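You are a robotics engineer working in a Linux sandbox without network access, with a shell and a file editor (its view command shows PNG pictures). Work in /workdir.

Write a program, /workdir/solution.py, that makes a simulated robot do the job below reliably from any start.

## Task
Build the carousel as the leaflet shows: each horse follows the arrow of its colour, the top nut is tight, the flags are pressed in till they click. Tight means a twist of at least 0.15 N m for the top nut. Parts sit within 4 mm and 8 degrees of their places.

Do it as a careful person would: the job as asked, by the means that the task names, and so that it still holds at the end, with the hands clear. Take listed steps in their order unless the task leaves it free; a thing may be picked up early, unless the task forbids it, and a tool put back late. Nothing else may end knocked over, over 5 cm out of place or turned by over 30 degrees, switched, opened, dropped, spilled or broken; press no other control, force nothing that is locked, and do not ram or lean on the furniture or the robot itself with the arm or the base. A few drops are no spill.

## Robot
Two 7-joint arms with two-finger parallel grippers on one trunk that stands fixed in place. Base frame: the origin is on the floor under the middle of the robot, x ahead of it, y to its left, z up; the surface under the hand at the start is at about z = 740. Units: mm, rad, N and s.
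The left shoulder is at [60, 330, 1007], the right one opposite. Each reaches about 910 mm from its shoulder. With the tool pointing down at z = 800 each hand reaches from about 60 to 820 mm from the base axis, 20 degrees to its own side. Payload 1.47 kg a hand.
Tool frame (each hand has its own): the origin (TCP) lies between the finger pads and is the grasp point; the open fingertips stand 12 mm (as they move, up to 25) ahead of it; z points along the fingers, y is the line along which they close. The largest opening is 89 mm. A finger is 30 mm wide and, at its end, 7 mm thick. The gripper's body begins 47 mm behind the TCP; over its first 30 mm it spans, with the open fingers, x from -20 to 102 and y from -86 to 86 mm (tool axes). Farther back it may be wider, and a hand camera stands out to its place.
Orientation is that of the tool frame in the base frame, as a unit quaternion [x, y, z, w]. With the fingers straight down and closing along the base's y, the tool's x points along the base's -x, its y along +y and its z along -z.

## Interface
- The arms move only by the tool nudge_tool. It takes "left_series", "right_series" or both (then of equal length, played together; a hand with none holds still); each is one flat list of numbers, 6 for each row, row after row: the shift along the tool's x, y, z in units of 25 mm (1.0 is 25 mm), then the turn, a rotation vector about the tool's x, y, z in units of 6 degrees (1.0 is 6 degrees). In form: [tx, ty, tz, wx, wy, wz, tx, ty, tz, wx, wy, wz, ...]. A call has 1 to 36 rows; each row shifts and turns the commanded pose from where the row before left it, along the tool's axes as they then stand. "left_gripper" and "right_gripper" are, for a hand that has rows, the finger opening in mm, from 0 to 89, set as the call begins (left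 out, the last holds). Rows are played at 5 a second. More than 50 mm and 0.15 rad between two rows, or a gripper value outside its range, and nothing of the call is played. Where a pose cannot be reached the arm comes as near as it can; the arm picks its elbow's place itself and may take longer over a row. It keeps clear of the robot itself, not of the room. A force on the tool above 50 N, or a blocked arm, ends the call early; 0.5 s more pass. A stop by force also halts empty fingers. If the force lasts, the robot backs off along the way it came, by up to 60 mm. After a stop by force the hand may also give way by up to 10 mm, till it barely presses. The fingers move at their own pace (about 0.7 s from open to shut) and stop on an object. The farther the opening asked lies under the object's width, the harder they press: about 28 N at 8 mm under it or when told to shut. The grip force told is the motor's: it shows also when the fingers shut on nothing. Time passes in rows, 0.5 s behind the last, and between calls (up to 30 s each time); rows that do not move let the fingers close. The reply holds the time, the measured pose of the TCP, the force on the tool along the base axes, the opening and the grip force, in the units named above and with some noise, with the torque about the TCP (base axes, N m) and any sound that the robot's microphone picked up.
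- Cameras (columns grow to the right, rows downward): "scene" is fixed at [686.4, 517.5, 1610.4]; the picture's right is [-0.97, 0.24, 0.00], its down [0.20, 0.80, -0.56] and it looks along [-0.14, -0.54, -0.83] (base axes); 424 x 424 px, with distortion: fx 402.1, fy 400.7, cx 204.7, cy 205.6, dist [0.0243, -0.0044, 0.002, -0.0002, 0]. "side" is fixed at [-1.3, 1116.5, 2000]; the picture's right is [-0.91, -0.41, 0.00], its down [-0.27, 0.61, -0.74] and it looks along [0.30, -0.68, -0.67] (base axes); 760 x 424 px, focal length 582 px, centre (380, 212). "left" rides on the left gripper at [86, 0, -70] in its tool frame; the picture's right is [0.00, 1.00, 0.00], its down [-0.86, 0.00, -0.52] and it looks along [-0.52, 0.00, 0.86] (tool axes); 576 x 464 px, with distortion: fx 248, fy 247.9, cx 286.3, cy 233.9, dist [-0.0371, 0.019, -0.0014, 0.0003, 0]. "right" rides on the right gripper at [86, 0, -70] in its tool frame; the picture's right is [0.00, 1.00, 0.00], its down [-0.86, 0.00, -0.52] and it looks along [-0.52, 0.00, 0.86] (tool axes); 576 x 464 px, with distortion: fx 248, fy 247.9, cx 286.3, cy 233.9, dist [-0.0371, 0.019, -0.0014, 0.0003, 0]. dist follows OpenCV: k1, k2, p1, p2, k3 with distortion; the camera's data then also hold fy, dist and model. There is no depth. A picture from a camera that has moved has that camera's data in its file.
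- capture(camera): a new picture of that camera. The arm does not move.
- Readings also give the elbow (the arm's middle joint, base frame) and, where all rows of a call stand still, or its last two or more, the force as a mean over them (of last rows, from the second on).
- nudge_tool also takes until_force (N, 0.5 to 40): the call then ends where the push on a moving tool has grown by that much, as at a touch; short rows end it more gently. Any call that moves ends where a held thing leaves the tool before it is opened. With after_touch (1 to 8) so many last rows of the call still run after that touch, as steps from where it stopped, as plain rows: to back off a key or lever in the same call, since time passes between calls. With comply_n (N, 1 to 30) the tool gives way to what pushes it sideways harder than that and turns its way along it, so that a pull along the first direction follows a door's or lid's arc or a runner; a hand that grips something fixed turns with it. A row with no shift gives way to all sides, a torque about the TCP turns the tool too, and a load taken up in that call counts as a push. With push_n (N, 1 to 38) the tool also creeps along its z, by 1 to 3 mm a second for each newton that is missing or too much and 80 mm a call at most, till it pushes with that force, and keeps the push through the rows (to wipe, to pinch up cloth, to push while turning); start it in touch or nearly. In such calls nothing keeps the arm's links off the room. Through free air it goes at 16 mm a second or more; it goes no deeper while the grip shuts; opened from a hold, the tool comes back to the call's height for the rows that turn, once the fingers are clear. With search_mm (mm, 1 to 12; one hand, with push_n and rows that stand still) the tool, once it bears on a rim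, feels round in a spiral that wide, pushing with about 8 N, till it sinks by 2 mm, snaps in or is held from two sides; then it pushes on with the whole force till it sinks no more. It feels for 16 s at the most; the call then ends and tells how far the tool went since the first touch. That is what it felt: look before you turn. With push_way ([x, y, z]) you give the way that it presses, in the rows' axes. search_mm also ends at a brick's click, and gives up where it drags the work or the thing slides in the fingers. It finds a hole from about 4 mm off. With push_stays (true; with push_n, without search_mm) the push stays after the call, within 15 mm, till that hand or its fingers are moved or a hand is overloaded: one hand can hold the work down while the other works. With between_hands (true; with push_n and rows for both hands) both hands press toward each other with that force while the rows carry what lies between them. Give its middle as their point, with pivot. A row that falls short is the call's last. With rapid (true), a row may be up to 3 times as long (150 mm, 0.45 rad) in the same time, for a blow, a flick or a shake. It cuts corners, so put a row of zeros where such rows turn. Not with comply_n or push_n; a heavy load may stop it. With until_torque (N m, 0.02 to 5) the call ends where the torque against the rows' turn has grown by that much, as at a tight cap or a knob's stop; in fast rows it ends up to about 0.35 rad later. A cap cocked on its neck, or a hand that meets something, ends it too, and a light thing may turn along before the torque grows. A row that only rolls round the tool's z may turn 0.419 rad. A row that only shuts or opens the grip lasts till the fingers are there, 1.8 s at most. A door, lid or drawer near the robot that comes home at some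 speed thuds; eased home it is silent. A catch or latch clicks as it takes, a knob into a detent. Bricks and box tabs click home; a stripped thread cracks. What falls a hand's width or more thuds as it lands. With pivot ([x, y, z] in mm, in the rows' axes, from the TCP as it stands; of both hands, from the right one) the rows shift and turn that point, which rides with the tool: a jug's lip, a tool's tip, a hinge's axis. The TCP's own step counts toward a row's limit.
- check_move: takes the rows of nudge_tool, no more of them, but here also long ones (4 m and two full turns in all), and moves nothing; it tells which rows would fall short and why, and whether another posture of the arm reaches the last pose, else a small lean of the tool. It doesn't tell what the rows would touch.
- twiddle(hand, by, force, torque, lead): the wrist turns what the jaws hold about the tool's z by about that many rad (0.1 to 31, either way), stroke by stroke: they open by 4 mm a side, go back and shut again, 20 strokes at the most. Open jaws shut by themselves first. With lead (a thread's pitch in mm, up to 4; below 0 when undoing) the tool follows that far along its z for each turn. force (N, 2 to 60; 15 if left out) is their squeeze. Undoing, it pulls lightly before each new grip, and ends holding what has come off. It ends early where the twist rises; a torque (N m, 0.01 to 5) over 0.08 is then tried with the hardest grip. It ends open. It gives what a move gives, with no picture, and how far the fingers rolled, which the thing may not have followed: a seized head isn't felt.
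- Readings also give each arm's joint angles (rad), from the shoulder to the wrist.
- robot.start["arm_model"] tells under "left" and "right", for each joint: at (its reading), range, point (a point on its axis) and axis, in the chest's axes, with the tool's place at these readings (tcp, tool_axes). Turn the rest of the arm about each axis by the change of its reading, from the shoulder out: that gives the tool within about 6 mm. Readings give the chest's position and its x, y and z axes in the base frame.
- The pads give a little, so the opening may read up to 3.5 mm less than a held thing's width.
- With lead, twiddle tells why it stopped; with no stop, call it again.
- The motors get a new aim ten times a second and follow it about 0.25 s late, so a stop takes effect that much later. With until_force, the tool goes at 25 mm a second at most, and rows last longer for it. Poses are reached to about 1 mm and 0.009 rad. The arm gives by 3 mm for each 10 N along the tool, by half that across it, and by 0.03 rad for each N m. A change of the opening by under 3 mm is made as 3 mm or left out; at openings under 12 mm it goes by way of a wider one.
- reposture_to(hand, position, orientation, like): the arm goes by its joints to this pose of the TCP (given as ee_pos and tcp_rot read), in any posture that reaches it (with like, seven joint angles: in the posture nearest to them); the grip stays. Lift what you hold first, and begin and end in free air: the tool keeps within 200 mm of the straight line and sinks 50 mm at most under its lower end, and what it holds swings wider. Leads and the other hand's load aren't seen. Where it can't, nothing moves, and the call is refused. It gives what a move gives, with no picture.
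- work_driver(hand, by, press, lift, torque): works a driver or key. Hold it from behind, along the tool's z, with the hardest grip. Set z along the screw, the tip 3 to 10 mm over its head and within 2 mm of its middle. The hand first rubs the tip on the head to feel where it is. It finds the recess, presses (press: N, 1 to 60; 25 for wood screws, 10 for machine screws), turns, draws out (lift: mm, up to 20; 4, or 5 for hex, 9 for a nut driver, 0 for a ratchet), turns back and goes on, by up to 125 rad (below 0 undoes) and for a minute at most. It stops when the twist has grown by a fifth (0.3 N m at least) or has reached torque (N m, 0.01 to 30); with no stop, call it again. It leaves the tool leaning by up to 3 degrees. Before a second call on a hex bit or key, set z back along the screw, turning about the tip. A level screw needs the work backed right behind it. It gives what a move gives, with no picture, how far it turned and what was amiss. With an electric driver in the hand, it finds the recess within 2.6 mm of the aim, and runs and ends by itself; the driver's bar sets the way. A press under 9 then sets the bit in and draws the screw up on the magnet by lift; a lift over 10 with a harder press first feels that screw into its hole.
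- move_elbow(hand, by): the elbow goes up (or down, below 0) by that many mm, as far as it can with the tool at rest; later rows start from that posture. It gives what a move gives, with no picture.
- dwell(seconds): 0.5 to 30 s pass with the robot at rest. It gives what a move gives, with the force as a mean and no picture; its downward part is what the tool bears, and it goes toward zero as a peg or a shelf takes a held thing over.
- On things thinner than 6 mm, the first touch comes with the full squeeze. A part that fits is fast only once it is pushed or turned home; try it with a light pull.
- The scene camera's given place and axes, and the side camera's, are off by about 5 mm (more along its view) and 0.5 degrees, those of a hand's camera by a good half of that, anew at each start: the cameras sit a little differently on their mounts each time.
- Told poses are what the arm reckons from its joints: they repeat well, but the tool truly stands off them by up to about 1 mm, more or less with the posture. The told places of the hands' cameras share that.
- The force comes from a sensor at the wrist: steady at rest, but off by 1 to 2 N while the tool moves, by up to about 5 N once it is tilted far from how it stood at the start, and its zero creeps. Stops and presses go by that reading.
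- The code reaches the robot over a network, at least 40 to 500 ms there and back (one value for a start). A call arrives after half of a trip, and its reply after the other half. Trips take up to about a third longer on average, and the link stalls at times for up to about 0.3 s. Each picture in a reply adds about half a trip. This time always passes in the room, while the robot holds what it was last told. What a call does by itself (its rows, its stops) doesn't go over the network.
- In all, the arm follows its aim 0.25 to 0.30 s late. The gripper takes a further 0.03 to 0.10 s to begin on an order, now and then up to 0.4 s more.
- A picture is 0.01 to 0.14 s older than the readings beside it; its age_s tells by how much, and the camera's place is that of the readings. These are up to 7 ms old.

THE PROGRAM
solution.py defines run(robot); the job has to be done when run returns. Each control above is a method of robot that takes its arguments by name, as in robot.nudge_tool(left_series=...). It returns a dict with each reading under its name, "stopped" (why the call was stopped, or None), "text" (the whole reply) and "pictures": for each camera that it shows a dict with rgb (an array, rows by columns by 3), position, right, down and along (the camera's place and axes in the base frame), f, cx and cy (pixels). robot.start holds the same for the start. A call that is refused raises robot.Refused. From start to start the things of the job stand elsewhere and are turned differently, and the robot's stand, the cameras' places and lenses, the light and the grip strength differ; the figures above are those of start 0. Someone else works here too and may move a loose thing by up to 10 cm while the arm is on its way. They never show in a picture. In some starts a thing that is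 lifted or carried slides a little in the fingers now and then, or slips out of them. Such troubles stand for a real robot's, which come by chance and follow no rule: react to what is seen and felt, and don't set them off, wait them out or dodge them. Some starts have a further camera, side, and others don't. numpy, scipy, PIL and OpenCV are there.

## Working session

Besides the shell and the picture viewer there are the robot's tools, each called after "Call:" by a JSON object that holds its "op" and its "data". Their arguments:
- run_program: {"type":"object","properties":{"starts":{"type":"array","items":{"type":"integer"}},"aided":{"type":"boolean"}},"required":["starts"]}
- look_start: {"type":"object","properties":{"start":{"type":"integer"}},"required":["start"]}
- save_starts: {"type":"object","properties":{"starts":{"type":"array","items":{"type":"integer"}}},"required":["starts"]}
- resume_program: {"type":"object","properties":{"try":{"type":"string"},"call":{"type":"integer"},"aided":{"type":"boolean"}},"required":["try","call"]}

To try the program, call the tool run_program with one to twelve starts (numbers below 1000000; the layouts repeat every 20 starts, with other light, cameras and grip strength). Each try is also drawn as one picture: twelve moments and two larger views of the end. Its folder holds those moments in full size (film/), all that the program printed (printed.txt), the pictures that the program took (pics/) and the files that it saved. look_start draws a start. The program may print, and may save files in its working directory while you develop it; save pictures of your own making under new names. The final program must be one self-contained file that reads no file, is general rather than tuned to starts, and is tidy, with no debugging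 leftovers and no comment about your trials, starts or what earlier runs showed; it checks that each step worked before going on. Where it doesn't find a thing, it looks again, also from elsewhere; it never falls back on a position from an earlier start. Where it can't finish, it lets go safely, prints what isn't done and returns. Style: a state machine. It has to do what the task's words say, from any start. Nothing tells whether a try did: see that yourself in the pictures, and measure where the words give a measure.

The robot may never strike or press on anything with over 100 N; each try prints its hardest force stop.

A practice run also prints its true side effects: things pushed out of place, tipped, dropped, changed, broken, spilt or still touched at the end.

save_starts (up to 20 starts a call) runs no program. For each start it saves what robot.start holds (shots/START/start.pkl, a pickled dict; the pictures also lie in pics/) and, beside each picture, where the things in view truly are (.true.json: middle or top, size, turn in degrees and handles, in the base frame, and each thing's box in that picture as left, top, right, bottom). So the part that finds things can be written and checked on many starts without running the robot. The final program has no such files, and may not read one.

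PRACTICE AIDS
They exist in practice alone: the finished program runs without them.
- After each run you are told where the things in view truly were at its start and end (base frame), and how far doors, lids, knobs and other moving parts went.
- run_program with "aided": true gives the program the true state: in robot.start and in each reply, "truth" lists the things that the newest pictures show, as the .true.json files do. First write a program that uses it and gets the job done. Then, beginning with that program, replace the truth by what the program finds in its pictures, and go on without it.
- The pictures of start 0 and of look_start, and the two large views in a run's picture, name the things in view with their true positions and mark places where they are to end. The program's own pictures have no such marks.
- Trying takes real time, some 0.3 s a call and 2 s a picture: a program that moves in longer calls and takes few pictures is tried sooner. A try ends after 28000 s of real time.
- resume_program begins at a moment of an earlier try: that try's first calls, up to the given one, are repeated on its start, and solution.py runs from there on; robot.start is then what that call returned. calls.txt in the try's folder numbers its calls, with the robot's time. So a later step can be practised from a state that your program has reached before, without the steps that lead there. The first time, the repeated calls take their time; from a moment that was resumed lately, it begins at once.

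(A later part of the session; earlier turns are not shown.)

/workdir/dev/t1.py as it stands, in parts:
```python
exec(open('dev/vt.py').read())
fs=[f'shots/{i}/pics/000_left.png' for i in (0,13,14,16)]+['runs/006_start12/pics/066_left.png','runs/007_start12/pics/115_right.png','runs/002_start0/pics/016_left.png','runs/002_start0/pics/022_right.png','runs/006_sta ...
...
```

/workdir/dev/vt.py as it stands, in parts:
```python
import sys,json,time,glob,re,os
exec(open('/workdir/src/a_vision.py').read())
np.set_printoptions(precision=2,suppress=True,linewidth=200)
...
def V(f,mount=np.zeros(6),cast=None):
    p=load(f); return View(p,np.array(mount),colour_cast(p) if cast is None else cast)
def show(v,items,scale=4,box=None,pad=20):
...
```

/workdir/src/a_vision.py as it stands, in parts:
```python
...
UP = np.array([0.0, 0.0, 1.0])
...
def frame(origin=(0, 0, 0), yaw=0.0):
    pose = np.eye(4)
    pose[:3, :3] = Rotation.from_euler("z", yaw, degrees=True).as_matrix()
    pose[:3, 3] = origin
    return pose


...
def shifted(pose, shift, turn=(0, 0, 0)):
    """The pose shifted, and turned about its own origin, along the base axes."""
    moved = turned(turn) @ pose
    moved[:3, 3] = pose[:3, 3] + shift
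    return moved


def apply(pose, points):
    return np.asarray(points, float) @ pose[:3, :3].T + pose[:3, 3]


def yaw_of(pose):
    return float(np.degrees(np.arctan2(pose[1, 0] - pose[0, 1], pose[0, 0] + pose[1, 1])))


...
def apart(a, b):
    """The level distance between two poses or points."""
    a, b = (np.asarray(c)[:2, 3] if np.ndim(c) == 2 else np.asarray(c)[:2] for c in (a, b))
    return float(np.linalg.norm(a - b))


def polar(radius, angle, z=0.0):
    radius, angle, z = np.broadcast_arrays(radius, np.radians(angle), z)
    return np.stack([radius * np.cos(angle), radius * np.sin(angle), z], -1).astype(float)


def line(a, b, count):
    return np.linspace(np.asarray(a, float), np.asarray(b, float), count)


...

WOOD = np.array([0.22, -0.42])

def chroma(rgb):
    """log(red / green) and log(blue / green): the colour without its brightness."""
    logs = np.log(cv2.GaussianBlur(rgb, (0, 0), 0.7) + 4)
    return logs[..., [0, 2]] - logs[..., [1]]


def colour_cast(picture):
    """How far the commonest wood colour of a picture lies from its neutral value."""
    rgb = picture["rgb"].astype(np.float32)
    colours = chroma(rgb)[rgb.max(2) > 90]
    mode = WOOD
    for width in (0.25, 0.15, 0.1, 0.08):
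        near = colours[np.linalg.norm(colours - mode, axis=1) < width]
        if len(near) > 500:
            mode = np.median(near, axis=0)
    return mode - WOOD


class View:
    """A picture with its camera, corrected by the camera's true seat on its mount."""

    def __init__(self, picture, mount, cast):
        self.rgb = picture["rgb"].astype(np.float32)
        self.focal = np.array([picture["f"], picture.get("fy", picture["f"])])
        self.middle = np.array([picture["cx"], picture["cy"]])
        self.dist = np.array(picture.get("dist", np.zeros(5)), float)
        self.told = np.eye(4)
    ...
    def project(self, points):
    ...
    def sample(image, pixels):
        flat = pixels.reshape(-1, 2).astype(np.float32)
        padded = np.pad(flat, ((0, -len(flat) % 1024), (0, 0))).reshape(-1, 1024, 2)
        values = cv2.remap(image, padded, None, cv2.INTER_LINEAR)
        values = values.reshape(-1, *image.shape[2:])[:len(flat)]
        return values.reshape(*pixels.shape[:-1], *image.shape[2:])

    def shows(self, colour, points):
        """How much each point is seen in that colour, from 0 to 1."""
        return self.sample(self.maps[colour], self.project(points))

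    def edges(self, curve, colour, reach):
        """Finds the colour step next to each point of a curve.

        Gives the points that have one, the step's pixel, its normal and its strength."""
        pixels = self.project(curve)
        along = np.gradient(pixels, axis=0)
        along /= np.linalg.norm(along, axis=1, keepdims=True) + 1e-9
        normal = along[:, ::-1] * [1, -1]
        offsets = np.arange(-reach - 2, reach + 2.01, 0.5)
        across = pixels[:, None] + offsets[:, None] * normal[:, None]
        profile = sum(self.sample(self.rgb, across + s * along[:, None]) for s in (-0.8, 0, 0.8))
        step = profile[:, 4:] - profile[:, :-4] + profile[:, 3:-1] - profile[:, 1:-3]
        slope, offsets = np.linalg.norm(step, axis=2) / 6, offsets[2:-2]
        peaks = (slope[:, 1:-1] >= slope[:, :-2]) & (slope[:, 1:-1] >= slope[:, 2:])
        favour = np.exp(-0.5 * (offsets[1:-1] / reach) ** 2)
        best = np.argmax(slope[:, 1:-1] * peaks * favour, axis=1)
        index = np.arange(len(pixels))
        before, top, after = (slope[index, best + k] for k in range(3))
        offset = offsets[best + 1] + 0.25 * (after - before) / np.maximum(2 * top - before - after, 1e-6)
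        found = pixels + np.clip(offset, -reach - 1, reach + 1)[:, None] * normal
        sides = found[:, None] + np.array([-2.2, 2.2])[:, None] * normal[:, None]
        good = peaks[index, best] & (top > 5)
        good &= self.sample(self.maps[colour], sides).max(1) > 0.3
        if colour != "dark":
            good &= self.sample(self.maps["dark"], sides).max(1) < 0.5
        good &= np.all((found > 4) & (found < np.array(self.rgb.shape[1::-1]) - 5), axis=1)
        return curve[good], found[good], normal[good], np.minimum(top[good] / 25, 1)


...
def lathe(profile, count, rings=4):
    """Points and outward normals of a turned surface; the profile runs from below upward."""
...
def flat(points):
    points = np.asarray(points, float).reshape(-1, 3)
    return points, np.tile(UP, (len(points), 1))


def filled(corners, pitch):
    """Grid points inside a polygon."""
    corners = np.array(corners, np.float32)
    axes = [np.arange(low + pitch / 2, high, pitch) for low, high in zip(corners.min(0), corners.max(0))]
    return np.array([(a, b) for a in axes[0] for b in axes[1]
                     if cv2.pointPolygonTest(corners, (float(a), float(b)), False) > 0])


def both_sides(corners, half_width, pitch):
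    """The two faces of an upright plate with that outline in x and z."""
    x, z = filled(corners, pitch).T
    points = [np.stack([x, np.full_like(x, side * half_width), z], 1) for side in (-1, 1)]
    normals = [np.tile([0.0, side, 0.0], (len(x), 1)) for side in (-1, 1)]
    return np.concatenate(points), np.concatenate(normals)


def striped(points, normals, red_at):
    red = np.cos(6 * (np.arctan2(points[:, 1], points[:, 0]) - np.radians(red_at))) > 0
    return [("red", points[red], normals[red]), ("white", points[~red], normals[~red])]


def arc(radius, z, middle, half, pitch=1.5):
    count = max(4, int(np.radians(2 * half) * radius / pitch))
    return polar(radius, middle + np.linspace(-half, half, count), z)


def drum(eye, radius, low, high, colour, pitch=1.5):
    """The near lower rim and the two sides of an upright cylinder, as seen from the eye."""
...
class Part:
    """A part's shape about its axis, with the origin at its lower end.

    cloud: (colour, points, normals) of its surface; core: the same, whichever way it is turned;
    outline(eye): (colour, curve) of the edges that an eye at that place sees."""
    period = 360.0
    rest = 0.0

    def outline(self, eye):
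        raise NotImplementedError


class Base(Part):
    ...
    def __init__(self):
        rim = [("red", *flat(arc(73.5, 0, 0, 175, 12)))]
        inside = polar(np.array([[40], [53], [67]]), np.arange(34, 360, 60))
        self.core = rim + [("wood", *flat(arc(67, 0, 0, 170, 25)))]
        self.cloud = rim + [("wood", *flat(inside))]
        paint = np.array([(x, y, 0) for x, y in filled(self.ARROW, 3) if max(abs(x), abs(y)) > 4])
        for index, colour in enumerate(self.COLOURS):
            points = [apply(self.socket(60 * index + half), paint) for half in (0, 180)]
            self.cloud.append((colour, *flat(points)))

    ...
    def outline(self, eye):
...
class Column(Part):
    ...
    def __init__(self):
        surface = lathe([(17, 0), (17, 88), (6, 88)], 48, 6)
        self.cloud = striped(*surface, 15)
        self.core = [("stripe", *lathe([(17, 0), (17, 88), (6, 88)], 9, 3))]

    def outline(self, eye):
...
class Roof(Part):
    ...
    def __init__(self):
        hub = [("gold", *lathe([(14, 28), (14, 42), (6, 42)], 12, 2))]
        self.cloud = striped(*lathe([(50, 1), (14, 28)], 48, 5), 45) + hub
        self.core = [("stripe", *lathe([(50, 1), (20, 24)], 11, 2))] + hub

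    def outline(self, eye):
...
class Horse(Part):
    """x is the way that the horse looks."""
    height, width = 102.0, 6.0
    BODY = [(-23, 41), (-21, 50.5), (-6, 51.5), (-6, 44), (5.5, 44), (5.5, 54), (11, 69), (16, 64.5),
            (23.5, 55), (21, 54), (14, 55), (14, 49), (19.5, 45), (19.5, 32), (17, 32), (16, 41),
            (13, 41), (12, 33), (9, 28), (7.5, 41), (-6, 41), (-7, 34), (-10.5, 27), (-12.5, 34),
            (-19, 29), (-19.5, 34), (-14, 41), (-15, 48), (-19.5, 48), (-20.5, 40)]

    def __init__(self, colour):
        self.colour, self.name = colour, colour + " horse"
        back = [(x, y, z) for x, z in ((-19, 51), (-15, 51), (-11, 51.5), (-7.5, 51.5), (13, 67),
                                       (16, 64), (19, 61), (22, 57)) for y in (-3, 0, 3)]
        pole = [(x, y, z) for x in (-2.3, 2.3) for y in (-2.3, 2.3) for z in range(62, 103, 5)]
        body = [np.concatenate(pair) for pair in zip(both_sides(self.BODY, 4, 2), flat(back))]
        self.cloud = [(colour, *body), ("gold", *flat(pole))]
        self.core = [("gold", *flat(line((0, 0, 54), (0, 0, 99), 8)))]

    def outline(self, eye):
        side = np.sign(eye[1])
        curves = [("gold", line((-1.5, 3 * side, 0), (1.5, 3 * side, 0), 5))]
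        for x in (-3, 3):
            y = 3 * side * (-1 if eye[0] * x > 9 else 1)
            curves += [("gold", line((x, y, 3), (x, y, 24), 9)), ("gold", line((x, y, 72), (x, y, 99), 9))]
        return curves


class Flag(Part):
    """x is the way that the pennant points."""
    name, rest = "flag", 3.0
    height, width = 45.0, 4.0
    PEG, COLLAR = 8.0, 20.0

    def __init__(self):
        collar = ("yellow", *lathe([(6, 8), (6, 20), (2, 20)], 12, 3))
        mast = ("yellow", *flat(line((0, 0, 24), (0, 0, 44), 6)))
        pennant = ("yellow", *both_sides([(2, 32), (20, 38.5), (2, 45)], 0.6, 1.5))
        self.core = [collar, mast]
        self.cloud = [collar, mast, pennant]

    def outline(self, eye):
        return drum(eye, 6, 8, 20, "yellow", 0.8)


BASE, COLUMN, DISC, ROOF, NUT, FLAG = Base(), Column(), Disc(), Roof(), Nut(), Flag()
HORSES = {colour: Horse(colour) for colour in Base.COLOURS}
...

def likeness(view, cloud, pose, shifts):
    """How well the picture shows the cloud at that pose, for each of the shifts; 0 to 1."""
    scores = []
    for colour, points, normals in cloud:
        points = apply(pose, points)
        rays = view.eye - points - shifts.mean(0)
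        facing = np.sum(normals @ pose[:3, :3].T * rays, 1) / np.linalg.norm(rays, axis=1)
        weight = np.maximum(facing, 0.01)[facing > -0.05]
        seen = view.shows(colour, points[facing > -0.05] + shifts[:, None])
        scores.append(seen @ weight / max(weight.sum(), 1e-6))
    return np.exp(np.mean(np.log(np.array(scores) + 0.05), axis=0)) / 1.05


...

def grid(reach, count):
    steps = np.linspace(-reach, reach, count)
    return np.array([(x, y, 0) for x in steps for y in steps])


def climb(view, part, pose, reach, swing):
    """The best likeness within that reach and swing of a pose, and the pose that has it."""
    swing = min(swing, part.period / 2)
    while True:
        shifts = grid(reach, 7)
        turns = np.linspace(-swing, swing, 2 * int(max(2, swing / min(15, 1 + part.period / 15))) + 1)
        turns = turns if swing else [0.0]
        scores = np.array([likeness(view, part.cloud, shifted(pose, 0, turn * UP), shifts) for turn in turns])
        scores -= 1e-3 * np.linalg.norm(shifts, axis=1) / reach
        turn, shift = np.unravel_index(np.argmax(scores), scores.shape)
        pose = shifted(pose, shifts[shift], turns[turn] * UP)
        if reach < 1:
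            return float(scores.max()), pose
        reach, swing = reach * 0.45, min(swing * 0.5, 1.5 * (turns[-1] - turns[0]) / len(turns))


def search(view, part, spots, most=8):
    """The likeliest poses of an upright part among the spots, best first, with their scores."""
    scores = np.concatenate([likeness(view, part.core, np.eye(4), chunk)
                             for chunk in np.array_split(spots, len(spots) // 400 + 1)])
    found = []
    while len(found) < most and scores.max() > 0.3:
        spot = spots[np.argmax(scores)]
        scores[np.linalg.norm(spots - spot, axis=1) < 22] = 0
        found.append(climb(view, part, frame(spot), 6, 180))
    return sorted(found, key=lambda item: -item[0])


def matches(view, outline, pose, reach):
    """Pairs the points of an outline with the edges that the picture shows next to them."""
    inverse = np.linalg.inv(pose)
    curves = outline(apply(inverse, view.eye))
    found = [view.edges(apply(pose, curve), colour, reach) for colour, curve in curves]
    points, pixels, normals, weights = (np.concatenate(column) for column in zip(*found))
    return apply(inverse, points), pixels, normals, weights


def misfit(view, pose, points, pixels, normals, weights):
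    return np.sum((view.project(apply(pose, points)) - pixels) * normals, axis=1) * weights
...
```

View /workdir/v/a.png

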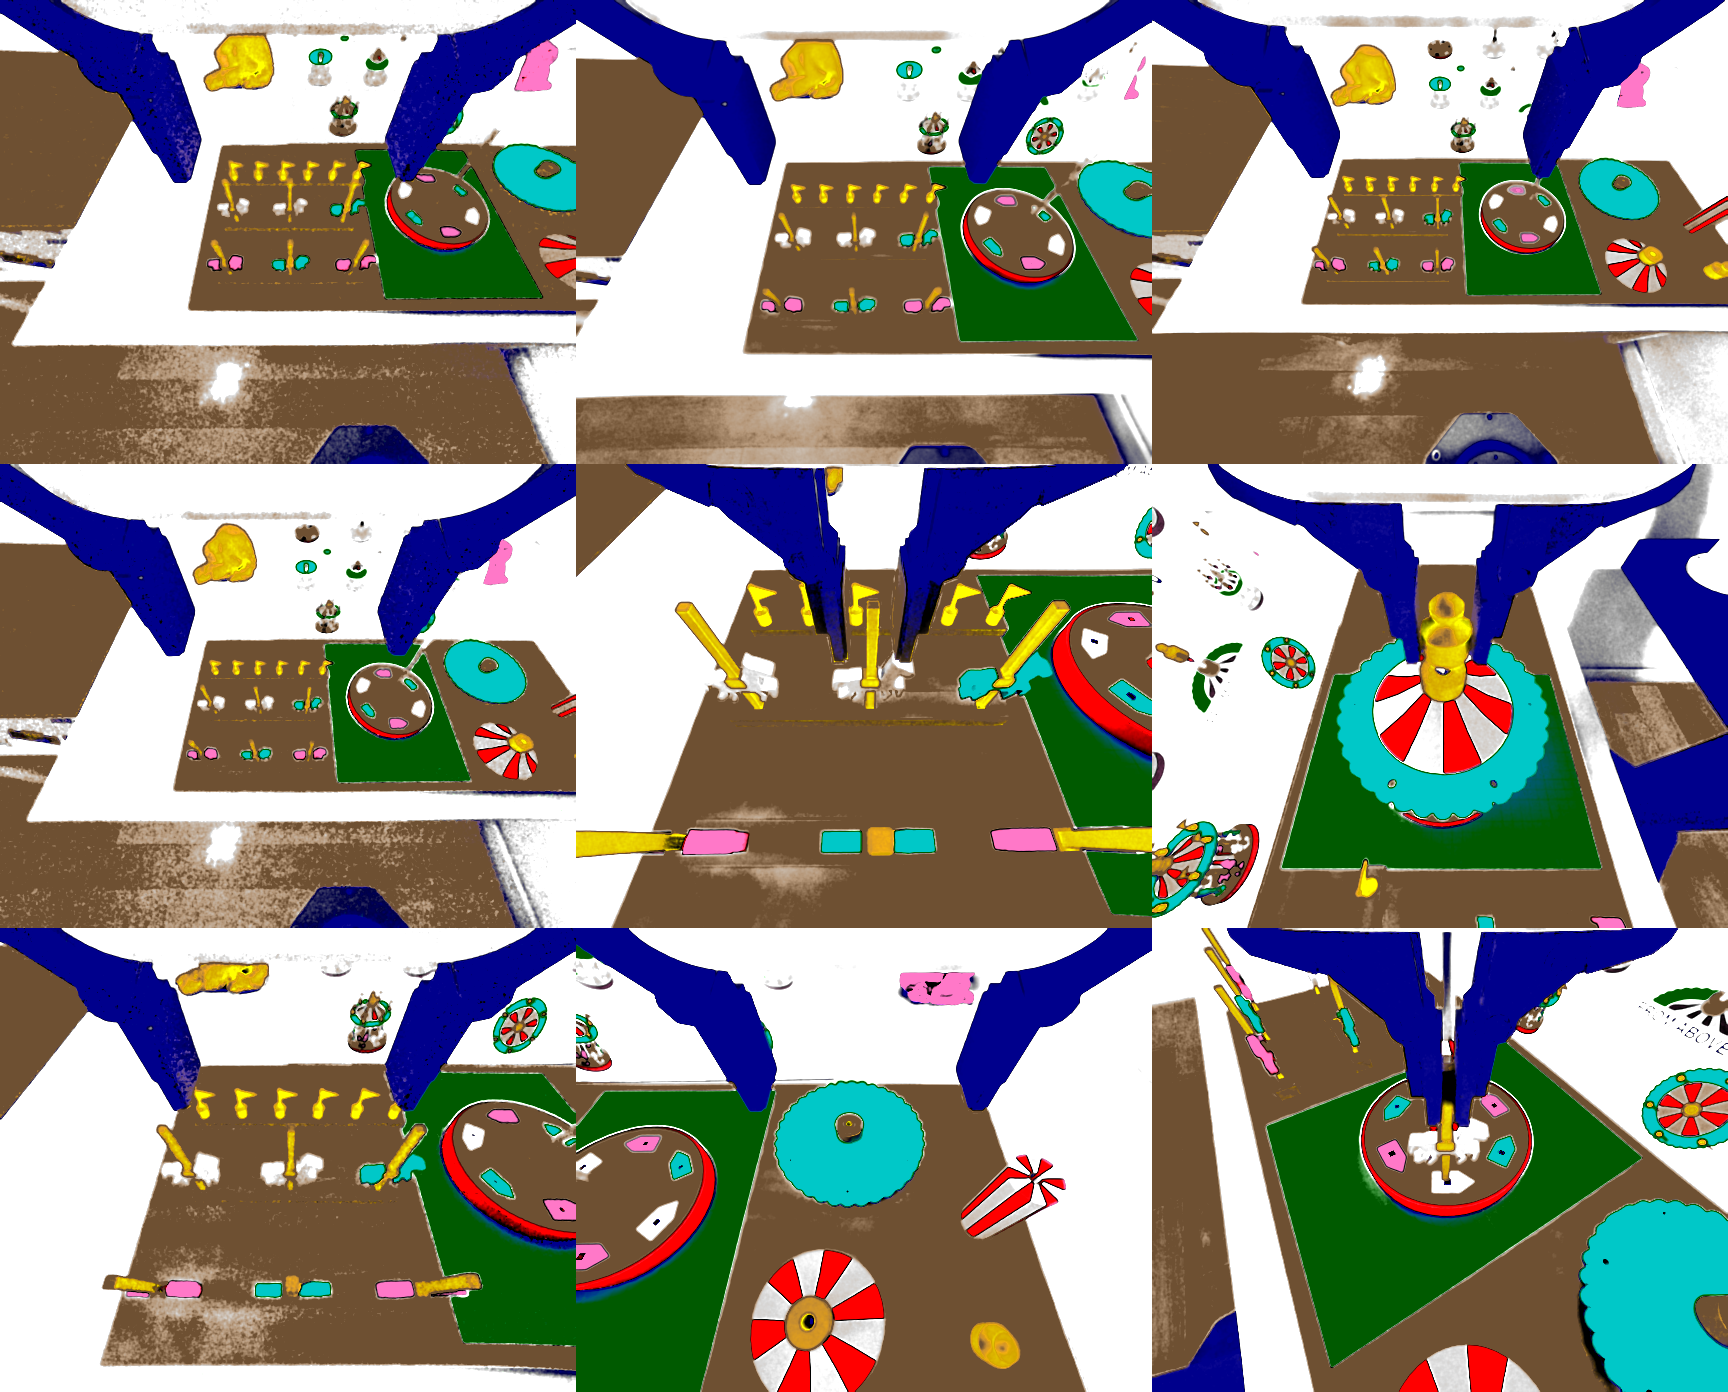

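```bash
cd /workdir; python3 - <<'E'
s=open('src/a_vision.py').read()
old=s[s.index('def colour_cast'):s.index('class View')]
s=s.replace(old,'')
s=s.replace('''        rim = [("red", *flat(arc(73.5, 0, 0, 175, 12)))]
''','''        wall = lathe([(75, -15), (75, 0), (72, 0)], 36, 1)
        rim = [("red", *wall)]
''')
s=s.replace('''    def edges(self, curve''','''    def cast_at(self, points):
        """How far the colour of the wood at these points lies from its neutral value."""
        return np.median(self.sample(chroma(self.rgb), self.project(points)), axis=0) - WOOD

    def edges(self, curve''')
open('src/a_vision.py','w').write(s)
s=open('dev/vt.py').read()
s=s.replace("colour_cast(p) if cast is None","np.zeros(2) if cast is None")
open('dev/vt.py','w').write(s)
E
cat > dev/t2.py <<'E'
exec(open('dev/vt.py').read())
def spots(z,step=3): return np.array([(x,y,z) for x in np.arange(430,745,step) for y in np.arange(-350,390,step)],float)
for f in [f'shots/{i}/pics/000_left.png' for i in (0,1,7,13,14,16)]+['shots/0/pics/000_right.png','shots/5/pics/000_right.png','runs/002_start0/pics/016_left.png','runs/002_start0/pics/022_right.png']:
    t=time.time(); v=V(f); r=search(v,BASE,spots(768,6),3)
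    cast=v.cast_at(apply(r[0][1],polar(66,np.arange(0,360,10)))); print(f,'cast',cast,'board',v.cast_at(spots(749,30)))
    v=V(f,cast=cast)
    print('  base',[(round(s,2),p[:2,3].round().tolist(),round(yaw_of(p))) for s,p in r])
    for part in [COLUMN,DISC,ROOF,NUT,FLAG,*HORSES.values()]:
        r=search(v,part,spots(749+part.rest),9)
        print('  ',part.name,' '.join(f'{s:.2f}:{p[0,3]:.0f},{p[1,3]:.0f},{yaw_of(p):.0f}' for s,p in r if s>.25))
    print('  t',time.time()-t)
E
python3 dev/t2.py
```

```text
shots/0/pics/000_left.png cast [0.01 0.05] board [-0.16  0.24]
  base [(0.67, [596.0, 22.0], 3)]
   column 
   canopy disc 0.62:661,-184,0 0.49:641,-192,-20 0.48:666,-155,-26 0.45:644,-178,-7 0.39:662,-192,-7 0.38:648,-205,-12 0.37:683,-164,-3 0.37:690,-176,-28 0.27:670,-217,-29
   roof 
   top nut 0.59:669,261,0 0.58:652,142,0 0.56:672,305,0 0.55:671,174,0 0.54:669,130,0 0.54:670,217,0 0.54:672,350,0 0.49:652,262,0 0.44:623,153,0
   flag 0.71:652,265,177 0.67:647,183,170 0.61:647,305,-176 0.59:647,346,12 0.59:645,224,-180 0.52:645,144,165 0.50:663,349,-168 0.46:627,149,-15 0.45:663,307,-176
   pink horse 0.64:483,175,-85 0.64:484,334,-93
   white horse 0.70:568,335,-90 0.40:597,329,-3 0.31:584,168,-105 0.31:484,171,-87 0.30:597,162,-63 0.28:477,333,82 0.28:476,256,87 0.26:560,178,-93
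   teal horse 0.65:570,174,-93 0.64:569,174,-88 0.52:482,256,-82 0.39:591,164,40
  t 4.144242286682129
shots/1/pics/000_left.png cast [-0.02  0.06] board [-0.07  0.1 ]
  base [(0.66, [591.0, 22.0], 0), (0.24, [534.0, -198.0], 50), (0.17, [501.0, -196.0], 60)]
   column 
   canopy disc 0.81:655,-180,0 0.58:637,-168,-20 0.45:653,-160,20 0.44:632,-187,-23 0.42:674,-170,-18 0.38:655,-198,-16 0.37:662,-184,-7 0.32:685,-190,-33 0.31:666,-215,-27
   roof 0.78:498,-159,0 0.56:497,-150,3 0.42:501,-172,-6
   top nut 0.75:509,-183,0 0.60:647,265,0 0.59:667,349,0 0.57:665,218,0 0.56:665,175,0 0.55:664,133,0 0.49:649,304,0 0.48:649,182,0 0.45:649,142,0
   flag 0.82:649,222,175 0.81:647,263,-168 0.79:649,304,-160 0.79:648,181,-180 0.79:649,345,-165 0.75:645,142,173 0.62:596,169,165 0.57:596,348,-150 0.56:499,-161,120
   pink horse 0.63:481,333,-90 0.59:481,175,-90
   white horse 0.65:566,333,-87 0.60:566,254,-89 0.30:594,254,63 0.28:485,336,113 0.27:554,177,-91 0.26:474,253,-85 0.25:478,175,75
   teal horse 0.63:481,255,-92 0.55:555,175,-56
  t 4.2217724323272705
shots/7/pics/000_left.png cast [0.06 0.01] board [0.02 0.07]
  base [(0.65, [601.0, 22.0], 3), (0.26, [551.0, -199.0], 55), (0.17, [516.0, -198.0], 15)]
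   column 
   canopy disc 0.81:668,-184,0 0.57:672,-185,0 0.48:642,-176,25 0.45:646,-192,-21 0.44:672,-169,-15 0.40:694,-176,-24 0.36:653,-209,-15 0.32:693,-209,-30 0.31:674,-208,21
   roof 0.76:507,-164,0 0.72:510,-166,2 0.65:506,-169,-6 0.39:502,-147,19
   top nut 0.73:518,-186,0 0.56:677,312,0 0.56:677,268,0 0.54:677,223,0 0.53:675,178,0 0.52:676,135,0 0.47:657,181,0 0.33:658,267,0 0.30:658,349,0
   flag 0.73:654,182,-172 0.72:654,223,-165 0.70:653,264,-157 0.67:653,305,18 0.62:653,141,-180 0.53:508,-166,120 0.46:649,344,-145 0.42:611,271,-154 0.33:485,-252,93
   pink horse 0.59:486,334,-90 0.54:487,177,-90
   white horse 0.62:573,256,-90 0.60:576,340,97 0.40:492,344,82 0.36:606,143,-37 0.26:480,177,85 0.25:481,252,95
   teal horse 0.53:488,257,108 0.48:573,173,-93
  t 4.233203887939453
shots/13/pics/000_left.png cast [0.01 0.09] board [-0.22  0.28]
  base [(0.69, [596.0, 21.0], 3)]
   column 
   canopy disc 0.45:653,-177,-10 0.37:630,-185,-20 0.34:673,-135,-18 0.32:673,-154,-30 0.30:699,-152,20 0.30:673,-190,11 0.28:641,-203,27 0.27:730,-125,-15
   roof 
   top nut 0.54:667,173,0 0.54:667,130,0 0.53:668,262,0 0.53:668,306,0 0.52:667,217,0 0.52:669,351,0 0.41:606,158,0 0.36:639,146,0
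   flag 0.73:651,305,-160 0.72:649,264,-169 0.71:649,182,170 0.68:651,223,-180 0.68:651,346,-162 0.67:647,143,165 0.42:598,160,161
   pink horse 0.68:484,175,-90
   white horse 0.70:568,333,-95 0.60:567,252,-90 0.33:483,171,-93 0.29:609,159,-58 0.27:565,175,75 0.25:550,182,45
   teal horse 0.61:566,176,-79 0.49:482,252,105 0.44:554,178,25
  t 4.044554948806763
shots/14/pics/000_left.png cast [-0.08  0.1 ] board [-0.13  0.16]
  base [(0.49, [598.0, 30.0], 3), (0.23, [535.0, -199.0], -90), (0.21, [513.0, -186.0], -95)]
   column 
   canopy disc 0.79:665,-174,0 0.55:645,-164,19 0.47:662,-158,15 0.42:690,-165,-24 0.42:642,-197,30 0.41:666,-195,19 0.40:716,-167,12 0.32:687,-195,-28 0.31:680,-215,-20
   roof 0.74:505,-153,0 0.53:504,-144,4 0.50:494,-153,-16
   top nut 0.78:516,-177,0 0.67:491,-273,0 0.57:677,366,0 0.56:677,321,0 0.56:676,275,0 0.55:675,230,0 0.53:674,142,0 0.52:674,186,0 0.36:659,275,0
   flag 0.75:658,315,-161 0.74:658,273,-168 0.74:657,232,-176 0.72:653,190,-172 0.72:655,355,-155 0.66:652,149,170 0.65:666,361,-155 0.58:477,-247,123 0.52:504,-153,128
   pink horse 0.60:487,343,-90 0.53:486,185,-87
   white horse 0.62:575,265,-87 0.60:573,343,-93 0.39:492,352,78 0.33:603,328,-38
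   teal horse 0.59:488,263,-90 0.51:573,181,-93
  t 4.4764063358306885
shots/16/pics/000_left.png cast [0.01 0.08] board [-0.05  0.18]
  base [(0.67, [595.0, 24.0], 3), (0.25, [544.0, -206.0], -90), (0.19, [516.0, -194.0], 75)]
   column 
   canopy disc 0.79:661,-180,0 0.54:647,-171,-14 0.47:648,-187,-13 0.46:658,-162,17 0.41:688,-171,-24 0.37:664,-201,19 0.36:648,-206,-17 0.33:688,-189,27 0.31:688,-208,27
   roof 0.74:503,-160,1 0.60:502,-166,-6 0.39:498,-144,13
   top nut 0.66:510,-180,0 0.55:669,355,0 0.54:669,310,0 0.52:668,265,0 0.51:667,222,0 0.51:666,135,0 0.49:666,178,0 0.33:604,360,0 0.26:653,349,0
   flag 0.74:650,225,-169 0.73:650,307,-154 0.72:650,266,-175 0.68:650,184,-180 0.66:650,348,-158 0.64:647,144,162 0.60:657,351,-160 0.53:500,-158,134
   pink horse 0.52:481,176,105
   white horse 0.64:567,336,-93 0.57:566,258,-93 0.26:553,177,-70 0.25:477,255,87
   teal horse 0.52:482,257,-90 0.50:564,178,120
  t 4.350513219833374
shots/0/pics/000_right.png cast [0.03 0.04] board [-0.03  0.14]
  base [(0.7, [598.0, 16.0], 0), (0.18, [516.0, -247.0], 60), (0.17, [525.0, -115.0], -30)]
   column 0.30:599,-347,-23
   canopy disc 0.87:661,-186,0 0.48:661,-174,10 0.48:662,-198,-11 0.47:637,-159,27 0.46:644,-198,18 0.41:715,-192,-12 0.37:677,-177,16 0.34:685,-210,30 0.33:708,-159,-17
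   roof 0.59:502,-165,0 0.34:491,-168,-18
   top nut 0.91:490,-291,0 0.60:650,292,0 0.58:673,323,0 0.57:672,236,0 0.57:672,278,0 0.54:673,193,0 0.54:516,-167,0 0.53:673,148,0 0.50:625,254,0
   flag 0.82:650,210,50 0.81:652,253,-132 0.79:655,216,-135 0.78:652,295,-128 0.75:650,170,45 0.75:650,129,40 0.68:661,267,-120 0.54:665,315,-120 0.48:648,327,50
   pink horse 0.66:482,166,-123
   white horse 0.29:606,87,19 0.29:569,173,140 0.29:485,169,-65 0.26:586,197,135
   teal horse 0.66:570,171,-85 0.48:584,195,113 0.25:606,195,-3
  t 4.414511203765869
shots/5/pics/000_right.png cast [0.03 0.06] board [-0.22  0.35]
  base [(0.74, [593.0, 18.0], 0), (0.18, [520.0, -248.0], 60), (0.18, [527.0, -109.0], 30)]
   column 
   canopy disc 0.96:658,-185,1 0.43:679,-165,25 0.43:639,-167,-23 0.42:668,-196,5 0.41:640,-202,25 0.41:634,-192,-25 0.36:662,-149,-5 0.32:698,-154,-25 0.31:690,-194,30
   roof 0.79:500,-165,0 0.43:498,-175,13 0.38:494,-152,-35
   top nut 0.95:483,-291,0 0.76:497,-154,0 0.26:507,-163,0
   flag 0.44:480,-284,-61
   pink horse 
   white horse 0.58:495,-182,109
   teal horse 
  t 2.665375232696533
runs/002_start0/pics/016_left.png cast [0.02 0.02] board [-0.22  0.31]
  base [(0.64, [598.0, 21.0], 0), (0.18, [570.0, 175.0], 3)]
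   column 
   canopy disc 
   roof 
   top nut 0.60:670,171,0 0.59:670,216,0 0.59:672,262,0 0.59:672,309,0 0.56:672,354,0 0.55:616,134,0 0.52:618,375,0 0.51:599,148,0
   flag 0.88:654,224,176 0.87:654,182,162 0.85:654,265,-172 0.84:655,306,-160 0.79:655,348,-158 0.70:663,308,-170 0.61:598,147,135 0.51:645,148,159 0.48:488,365,-108
   pink horse 0.65:484,175,-90 0.51:484,335,90
   white horse 0.80:569,333,-90 0.66:567,253,120 0.49:486,343,123 0.38:483,171,-95 0.36:484,254,-90 0.34:564,178,-123
   teal horse 0.76:568,177,-85 0.66:484,253,90
  t 3.8489456176757812
runs/002_start0/pics/022_right.png cast [0.02 0.04] board [-0.22  0.42]
  base [(0.65, [598.0, 18.0], 0), (0.25, [637.0, -272.0], -20), (0.18, [657.0, -265.0], -30)]
   column 0.45:594,-319,12 0.36:610,-343,13 0.35:593,-344,30 0.33:618,-324,18 0.31:631,-349,6
   canopy disc 0.95:662,-186,0 0.44:681,-197,-20 0.44:669,-161,-25 0.43:664,-207,18 0.42:666,-150,-5 0.42:680,-174,18 0.41:644,-168,-23 0.41:684,-138,12 0.39:638,-193,-24
   roof 0.77:505,-165,0
   top nut 0.94:490,-290,0 0.70:502,-160,0
   flag 0.37:497,-283,74
   pink horse 
   white horse 0.62:505,-180,170
   teal horse 
  t 2.386652946472168
```

```bash
cd /workdir; python3 - <<'E'
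s=open('src/a_vision.py').read()
s=s.replace('''        self.core = [("stripe", *lathe([(17, 0), (17, 88), (6, 88)], 9, 3))]
''','''        self.core = [(colour, *lathe([(17, 0), (17, 88), (6, 88)], 11, 2)) for colour in ("red", "white")]
''')
s=s.replace('''        self.core = [("stripe", *lathe([(50, 1), (20, 24)], 11, 2))] + hub
''','''        self.core = [(colour, *lathe([(50, 1), (20, 24)], 11, 2)) for colour in ("red", "white")] + hub
''')
s=s.replace('''    period = 360.0
    rest = 0.0
''','''    period = 360.0
    rest = 0.0
    slender = False
''')
s=s.replace('''    height, width = 102.0, 6.0
''','''    height, width, slender = 102.0, 6.0, True
''').replace('''    height, width = 45.0, 4.0
''','''    height, width, slender = 45.0, 4.0, True
''')
a=s.index('        back = [(x, y, z) for x, z in'); b=s.index('        self.core = [("gold", *flat(line((0, 0, 54)')
s=s[:a]+'''        saddle = [(-5.5, 44), (5.5, 44), (5.5, 52.5), (-5.5, 52.5)]
        pole = [plate([(-3, low), (3, low), (3, high), (-3, high)], 3) for low, high in ((17, 41), (52, 102))]
        self.cloud = [(colour, *flat(plate(self.BODY, 4))),
                      ("gold", *flat(np.concatenate(pole + [plate(saddle, 4.5)])))]
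'''+s[b:]
a=s.index('def both_sides'); b=s.index('def striped')
s=s[:a]+'''def plate(corners, half_width):
    """Points throughout an upright plate with that outline in x and z."""
    layers = np.linspace(0.3 - half_width, half_width - 0.3, int(1.5 * half_width) + 1)
    return np.array([(x, y, z) for x, z in filled(corners, 1.0) for y in layers])


'''+s[b:]
a=s.index('        collar = ("yellow"'); b=s.index('    def outline(self, eye):\n        return drum(eye, 6, 8')
s=s[:a]+'''        stem = [lathe([(5.8, 8), (5.8, 20), (2, 20)], 36, 10)[0], lathe([(1.8, 20), (1.8, 45)], 10, 25)[0]]
        self.cloud = [("yellow", *flat(np.concatenate(stem + [plate(self.PENNANT, 0.6)])))]
        self.core = [("yellow", *flat(line((0, 0, 10), (0, 0, 42), 9)))]

'''+s[b:]
s=s.replace('''    PEG, COLLAR = 8.0, 20.0
''','''    PEG, COLLAR = 8.0, 20.0
    PENNANT = [(2, 32), (20, 38.5), (2, 45)]
''')
a=s.index('def likeness'); b=s.index('def grid')
s=s[:a]+'''def in_sight(view, cloud, pose, slender):
    """The colours and points of a cloud that the view can see, with the area that each stands for."""
    groups = [(colour, apply(pose, points), normals @ pose[:3, :3].T) for colour, points, normals in cloud]
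    if slender:
        points = np.concatenate([group[1] for group in groups])
        ranges = np.linalg.norm(points - view.eye, axis=1)
        order = np.argsort(ranges)
        cells = np.floor(view.project(points[order]) * ranges.mean() / view.focal / 1.5) @ [1, 10000]
        nearest = np.zeros(len(points), bool)
        nearest[order[np.unique(cells, return_index=True)[1]]] = True
        masks = np.split(nearest, np.cumsum([len(group[1]) for group in groups])[:-1])
        return [(colour, points[mask], np.ones(mask.sum())) for (colour, points, _), mask in zip(groups, masks)]
    seen = []
    for colour, points, normals in groups:
        rays = view.eye - points
        facing = np.sum(normals * rays, 1) / np.linalg.norm(rays, axis=1)
        seen.append((colour, points[facing > 0], facing[facing > 0]))
    return seen


def likeness(view, seen, shifts):
    """For each shift: how well the picture shows the points' colours (0 to 1), and the area explained."""
    sums = np.array([view.shows(colour, points + shifts[:, None]) @ areas for colour, points, areas in seen])
    totals = np.array([areas.sum() + 1e-6 for _, _, areas in seen])[:, None]
    return np.exp(np.mean(np.log(sums / totals + 0.05), axis=0)) / 1.05, np.sum(sums - 0.4 * totals, axis=0)


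def score(view, part, pose):
    return float(likeness(view, in_sight(view, part.cloud, pose, part.slender), np.zeros((1, 3)))[0][0])


'''+s[b:]
a=s.index('def climb'); b=s.index('def matches')
s=s[:a]+'''def climb(view, part, pose, reach, swing):
    """The likeliest pose within that reach and swing of a pose, after its score."""
    swing = min(swing, part.period / 2)
    while True:
        shifts = grid(reach, 7)
        count = 2 * int(max(2, swing / min(15, 1 + part.period / 15))) + 1
        turns = np.linspace(-swing, swing, count if swing else 1)
        sights = [in_sight(view, part.cloud, shifted(pose, 0, turn * UP), part.slender) for turn in turns]
        scores = np.array([likeness(view, seen, shifts)[int(part.slender)] for seen in sights])
        scores -= 1e-3 * np.linalg.norm(shifts, axis=1) / reach
        turn, shift = np.unravel_index(np.argmax(scores), scores.shape)
        pose = shifted(pose, shifts[shift], turns[turn] * UP)
        if reach < 1:
            return score(view, part, pose), pose
        reach, swing = reach * 0.45, min(swing * 0.5, 3 * swing / count)


def search(view, part, spots, least):
    """The poses among the spots at which an upright part scores at least that, best first."""
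    scores = []
    for chunk in np.array_split(spots, len(spots) // 150 + 1):
        middle = chunk.mean(0)
        scores.append(likeness(view, in_sight(view, part.core, frame(middle), False), chunk - middle)[0])
    scores, found = np.concatenate(scores), []
    for _ in range(12):
        if scores.max() < 0.25:
            break
        spot = spots[np.argmax(scores)]
        scores[np.linalg.norm(spots - spot, axis=1) < 22] = 0
        found.append(climb(view, part, frame(spot), 6, 180))
    kept = []
    for value, pose in sorted(found, key=lambda item: -item[0]):
        if value >= least and all(apart(pose, other) > 25 for _, other in kept):
            kept.append((value, pose))
    return kept


'''+s[b:]
s=s.replace('''        self.core = [("gold", *flat(line((0, 0, 54), (0, 0, 99), 8)))]''','''        self.core = [("gold", *flat(line((0, 0, 54), (0, 0, 99), 8))), (colour, *flat(arc(12, 48, 0, 165, 6)))]''')
s=s.replace('''        flat = pixels.reshape(-1, 2).astype(np.float32)
        padded = np.pad(flat, ((0, -len(flat) % 1024), (0, 0))).reshape(-1, 1024, 2)
        values = cv2.remap(image, padded, None, cv2.INTER_LINEAR)
        values = values.reshape(-1, *image.shape[2:])[:len(flat)]''','''        listed = pixels.reshape(-1, 2).astype(np.float32)
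        padded = np.pad(listed, ((0, 1024 - len(listed) % 1024), (0, 0))).reshape(-1, 1024, 2)
        values = cv2.remap(image, padded, None, cv2.INTER_LINEAR)
        values = values.reshape(-1, *image.shape[2:])[:len(listed)]''')
s=s.replace("WOOD = np.array([0.22, -0.42])","WOOD = np.array([0.24, -0.39])")
open('src/a_vision.py','w').write(s)
E
sed -i 's/spots(768,6),3)/spots(768,6),.3)/; s/spots(749+part.rest),9)/spots(749+part.rest),.3)/; s/,.board.,v.cast_at(spots(749,30))//' dev/t2.py; sed -i "s/^def spots.*/def spots(z,step=3):\n    s=np.array([(x,y,z) for x in np.arange(430,745,step) for y in np.arange(-350,390,step)],float); return s[np.argsort((s[:,:2]\/\/36)@[100,1],kind='stable')]/" dev/t2.py; python3 dev/t2.py
```

```text
shots/0/pics/000_left.png cast [-0.01  0.02]
  base [(0.68, [596.0, 22.0], 3)]
   column 0.40:470,-35,-6
   canopy disc 0.62:661,-184,0 0.48:666,-155,-26 0.42:694,-157,8 0.42:625,-209,10
   roof 
   top nut 0.50:668,260,0 0.50:670,173,0 0.50:651,143,0 0.49:671,305,0 0.49:670,217,0 0.47:671,349,0 0.39:623,154,0 0.31:514,154,0
   flag 0.48:654,181,165 0.43:655,305,-172 0.43:654,265,-75 0.42:656,221,168 0.40:655,347,-162 0.36:655,138,152
   pink horse 0.52:483,174,-87 0.51:482,334,-93
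   white horse 0.62:567,335,-93 0.58:567,255,-95 0.48:583,233,160
   teal horse 0.52:567,174,-85 0.42:482,254,-85
  t 7.104815721511841
shots/1/pics/000_left.png cast [-0.04  0.03]
  base [(0.66, [591.0, 22.0], 0)]
   column 0.44:462,-63,24 0.41:439,-84,17
   canopy disc 0.80:655,-180,0 0.43:680,-171,-23 0.43:635,-197,25 0.43:661,-154,-25 0.41:634,-230,10 0.40:708,-173,11 0.37:626,-151,-17 0.31:670,-222,-20
   roof 0.82:498,-159,0
   top nut 0.73:510,-186,0 0.53:666,348,0 0.53:647,263,0 0.51:664,133,0 0.51:665,175,0 0.51:662,218,0 0.48:662,303,0 0.40:611,355,0 0.37:563,175,0 0.33:512,358,0
   flag 0.60:651,264,-97 0.59:650,223,-86 0.58:650,346,-82 0.57:649,304,-70 0.55:650,139,160 0.55:649,182,-78 0.36:596,169,0 0.35:599,350,-150 0.30:597,259,-168
   pink horse 0.58:480,332,-93 0.55:479,176,-93
   white horse 0.69:467,-108,120 0.66:564,332,-95 0.63:563,254,-98 0.54:588,322,18 0.51:483,-132,-49
   teal horse 0.58:479,255,-90 0.57:562,175,-93 0.49:585,156,-15
  t 7.860699892044067
shots/7/pics/000_left.png cast [ 0.04 -0.02]
  base [(0.65, [601.0, 22.0], 3)]
   column 0.44:461,-78,11 0.32:471,-104,10
   canopy disc 0.79:668,-184,0 0.42:646,-209,30 0.42:695,-152,17 0.41:647,-235,11 0.40:721,-179,12 0.32:689,-231,-14 0.31:714,-213,27
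   roof 0.78:507,-164,0
   top nut 0.66:518,-186,0 0.49:677,312,0 0.49:676,268,0 0.47:677,223,0 0.47:675,178,0 0.47:675,134,0 0.32:517,274,0 0.31:612,272,0
   flag 0.48:660,265,-162 0.48:660,181,177 0.47:662,223,-169 0.47:661,307,-164 0.43:660,139,173 0.42:511,-174,98
   pink horse 0.51:486,335,-95 0.44:486,175,-87
   white horse 0.59:572,256,-95 0.58:489,-137,-58 0.57:484,-110,165 0.55:574,339,110 0.39:506,360,136
   teal horse 0.46:485,255,-97 0.38:569,175,123
  t 7.618876218795776
shots/13/pics/000_left.png cast [-0.01  0.06]
  base [(0.69, [596.0, 21.0], 3)]
   column 
   canopy disc 0.46:663,-187,1 0.37:630,-185,-20 0.37:693,-142,-11
   roof 
   top nut 0.50:667,173,0 0.50:667,130,0 0.47:670,306,0 0.47:667,217,0 0.47:667,262,0 0.46:670,351,0 0.36:606,156,0 0.31:608,358,0 0.31:638,147,0
   flag 0.49:654,305,-168 0.48:653,263,-180 0.48:654,181,170 0.46:655,139,161 0.45:654,346,-162 0.45:652,223,-65
   pink horse 0.54:482,174,-87 0.43:481,333,-90
   white horse 0.61:566,334,-90 0.53:566,254,-87
   teal horse 0.51:566,174,-82 0.36:482,254,100
  t 5.842247009277344
shots/14/pics/000_left.png cast [-0.1   0.07]
  base [(0.49, [598.0, 30.0], 3)]
   column 0.45:469,-60,23 0.41:451,-92,-17 0.39:565,-241,-18 0.34:542,-228,-17
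   canopy disc 0.78:665,-174,0 0.45:676,-138,26 0.42:690,-165,-24 0.42:642,-197,30 0.40:716,-167,12 0.32:687,-195,-28
   roof 0.78:505,-153,0
   top nut 0.69:516,-174,0 0.61:491,-273,0 0.50:677,319,0 0.49:674,230,0 0.49:674,365,0 0.49:674,142,0 0.48:674,274,0 0.47:674,185,0 0.34:513,281,0 0.34:622,379,0 0.34:618,280,0
   flag 0.52:660,273,-160 0.51:661,317,-95 0.51:661,359,-100 0.51:659,189,177 0.50:660,231,-173 0.46:481,-257,105 0.45:659,147,169 0.40:508,-161,119
   pink horse 0.52:486,343,-95 0.44:486,183,-90
   white horse 0.66:476,-105,125 0.60:573,264,-93 0.60:572,344,-90 0.49:492,-125,-38 0.37:512,374,151
   teal horse 0.50:485,263,-98 0.45:570,183,120
  t 8.787944316864014
shots/16/pics/000_left.png cast [-0.01  0.05]
  base [(0.67, [595.0, 24.0], 3)]
   column 0.45:458,-79,-30 0.43:488,-72,-28
   canopy disc 0.77:661,-180,0 0.48:671,-147,28 0.42:621,-199,7 0.41:688,-171,-24 0.41:641,-230,11 0.39:715,-176,12 0.32:683,-201,35
   roof 0.77:503,-159,2
   top nut 0.68:512,-187,0 0.47:668,354,0 0.47:668,309,0 0.45:666,221,0 0.45:667,265,0 0.45:666,135,0 0.43:666,177,0
   flag 0.48:654,307,-160 0.48:653,224,177 0.48:653,266,-169 0.44:653,349,-153 0.42:653,182,165 0.41:503,-167,116 0.39:653,141,157
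   pink horse 0.45:481,335,-95 0.43:481,176,-93
   white horse 0.56:566,336,-93 0.55:483,-109,158 0.53:566,257,-93 0.44:499,-131,-82
   teal horse 0.45:563,176,110 0.39:480,256,-98
  t 9.370841979980469
shots/0/pics/000_right.png cast [0.01 0.01]
  base [(0.7, [598.0, 16.0], 0)]
   column 0.52:445,-164,10 0.48:554,-293,-18 0.45:472,-140,4 0.33:582,-324,9 0.33:518,-65,-14
   canopy disc 0.85:661,-186,0 0.47:637,-159,27 0.41:715,-192,-12 0.40:681,-139,15 0.39:626,-189,-25 0.34:666,-223,12 0.33:708,-159,-17
   roof 0.51:502,-165,0
   top nut 0.82:490,-290,0 0.55:652,294,0 0.54:673,280,0 0.53:672,323,0 0.53:672,236,0 0.50:672,193,0 0.49:673,148,0 0.46:625,254,0 0.36:515,-167,0
   flag 0.60:657,261,-100 0.59:657,302,-98 0.59:657,218,-127 0.52:657,177,-101 0.50:658,136,-102 0.37:628,262,27 0.37:674,281,-131 0.36:674,326,-123
   pink horse 0.66:484,171,-98
   white horse 0.45:569,252,-93 0.36:465,-157,-111 0.35:600,82,-138
   teal horse 0.61:568,170,-102
  t 12.71732497215271
shots/5/pics/000_right.png cast [0.01 0.03]
  base [(0.74, [593.0, 18.0], 0)]
   column 0.82:576,-303,0 0.53:507,-215,14 0.39:481,-181,28 0.38:512,-174,15 0.35:551,-95,-15
   canopy disc 0.95:658,-185,1 0.43:639,-167,-23 0.42:709,-177,13 0.42:685,-191,25 0.41:669,-220,16 0.39:612,-177,-13 0.36:662,-149,-5 0.34:689,-162,5
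   roof 0.75:500,-165,0
   top nut 0.94:483,-292,0 0.59:497,-155,0
   flag 0.31:482,-287,1
   pink horse 
   white horse 0.62:497,-183,-87
   teal horse 0.31:628,-202,120
  t 6.136744737625122
runs/002_start0/pics/016_left.png cast [-0.   -0.01]
  base [(0.64, [598.0, 21.0], 0)]
   column 
   canopy disc 
   roof 
   top nut 0.57:670,171,0 0.56:670,217,0 0.55:672,263,0 0.55:672,308,0 0.52:612,137,0 0.52:672,354,0 0.45:487,141,0 0.43:605,366,0 0.38:584,163,0 0.38:642,261,0 0.35:486,374,0
   flag 0.65:656,182,-82 0.63:656,223,-86 0.62:656,307,-90 0.60:657,265,-91 0.58:657,348,-98 0.40:602,145,142 0.39:656,141,150
   pink horse 0.69:483,173,-90 0.60:483,334,-90
   white horse 0.74:567,334,-87 0.72:567,254,-85 0.45:484,328,179 0.44:487,365,172 0.39:752,351,136 0.32:482,254,138
   teal horse 0.71:568,174,-90 0.46:484,253,90
  t 9.053125619888306
runs/002_start0/pics/022_right.png cast [0.   0.01]
  base [(0.65, [598.0, 18.0], 0)]
   column 0.86:578,-303,0 0.46:506,-195,-11 0.37:610,-343,5 0.34:548,-96,-20
   canopy disc 0.94:662,-186,0 0.42:666,-150,-5 0.41:644,-204,24 0.39:713,-217,17 0.33:703,-154,-22 0.32:694,-194,30
   roof 0.72:505,-165,0
   top nut 0.87:490,-290,0 0.51:502,-160,0
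   flag 
   pink horse 
   white horse 0.51:503,-179,175
   teal horse 
  t 5.9378743171691895
```

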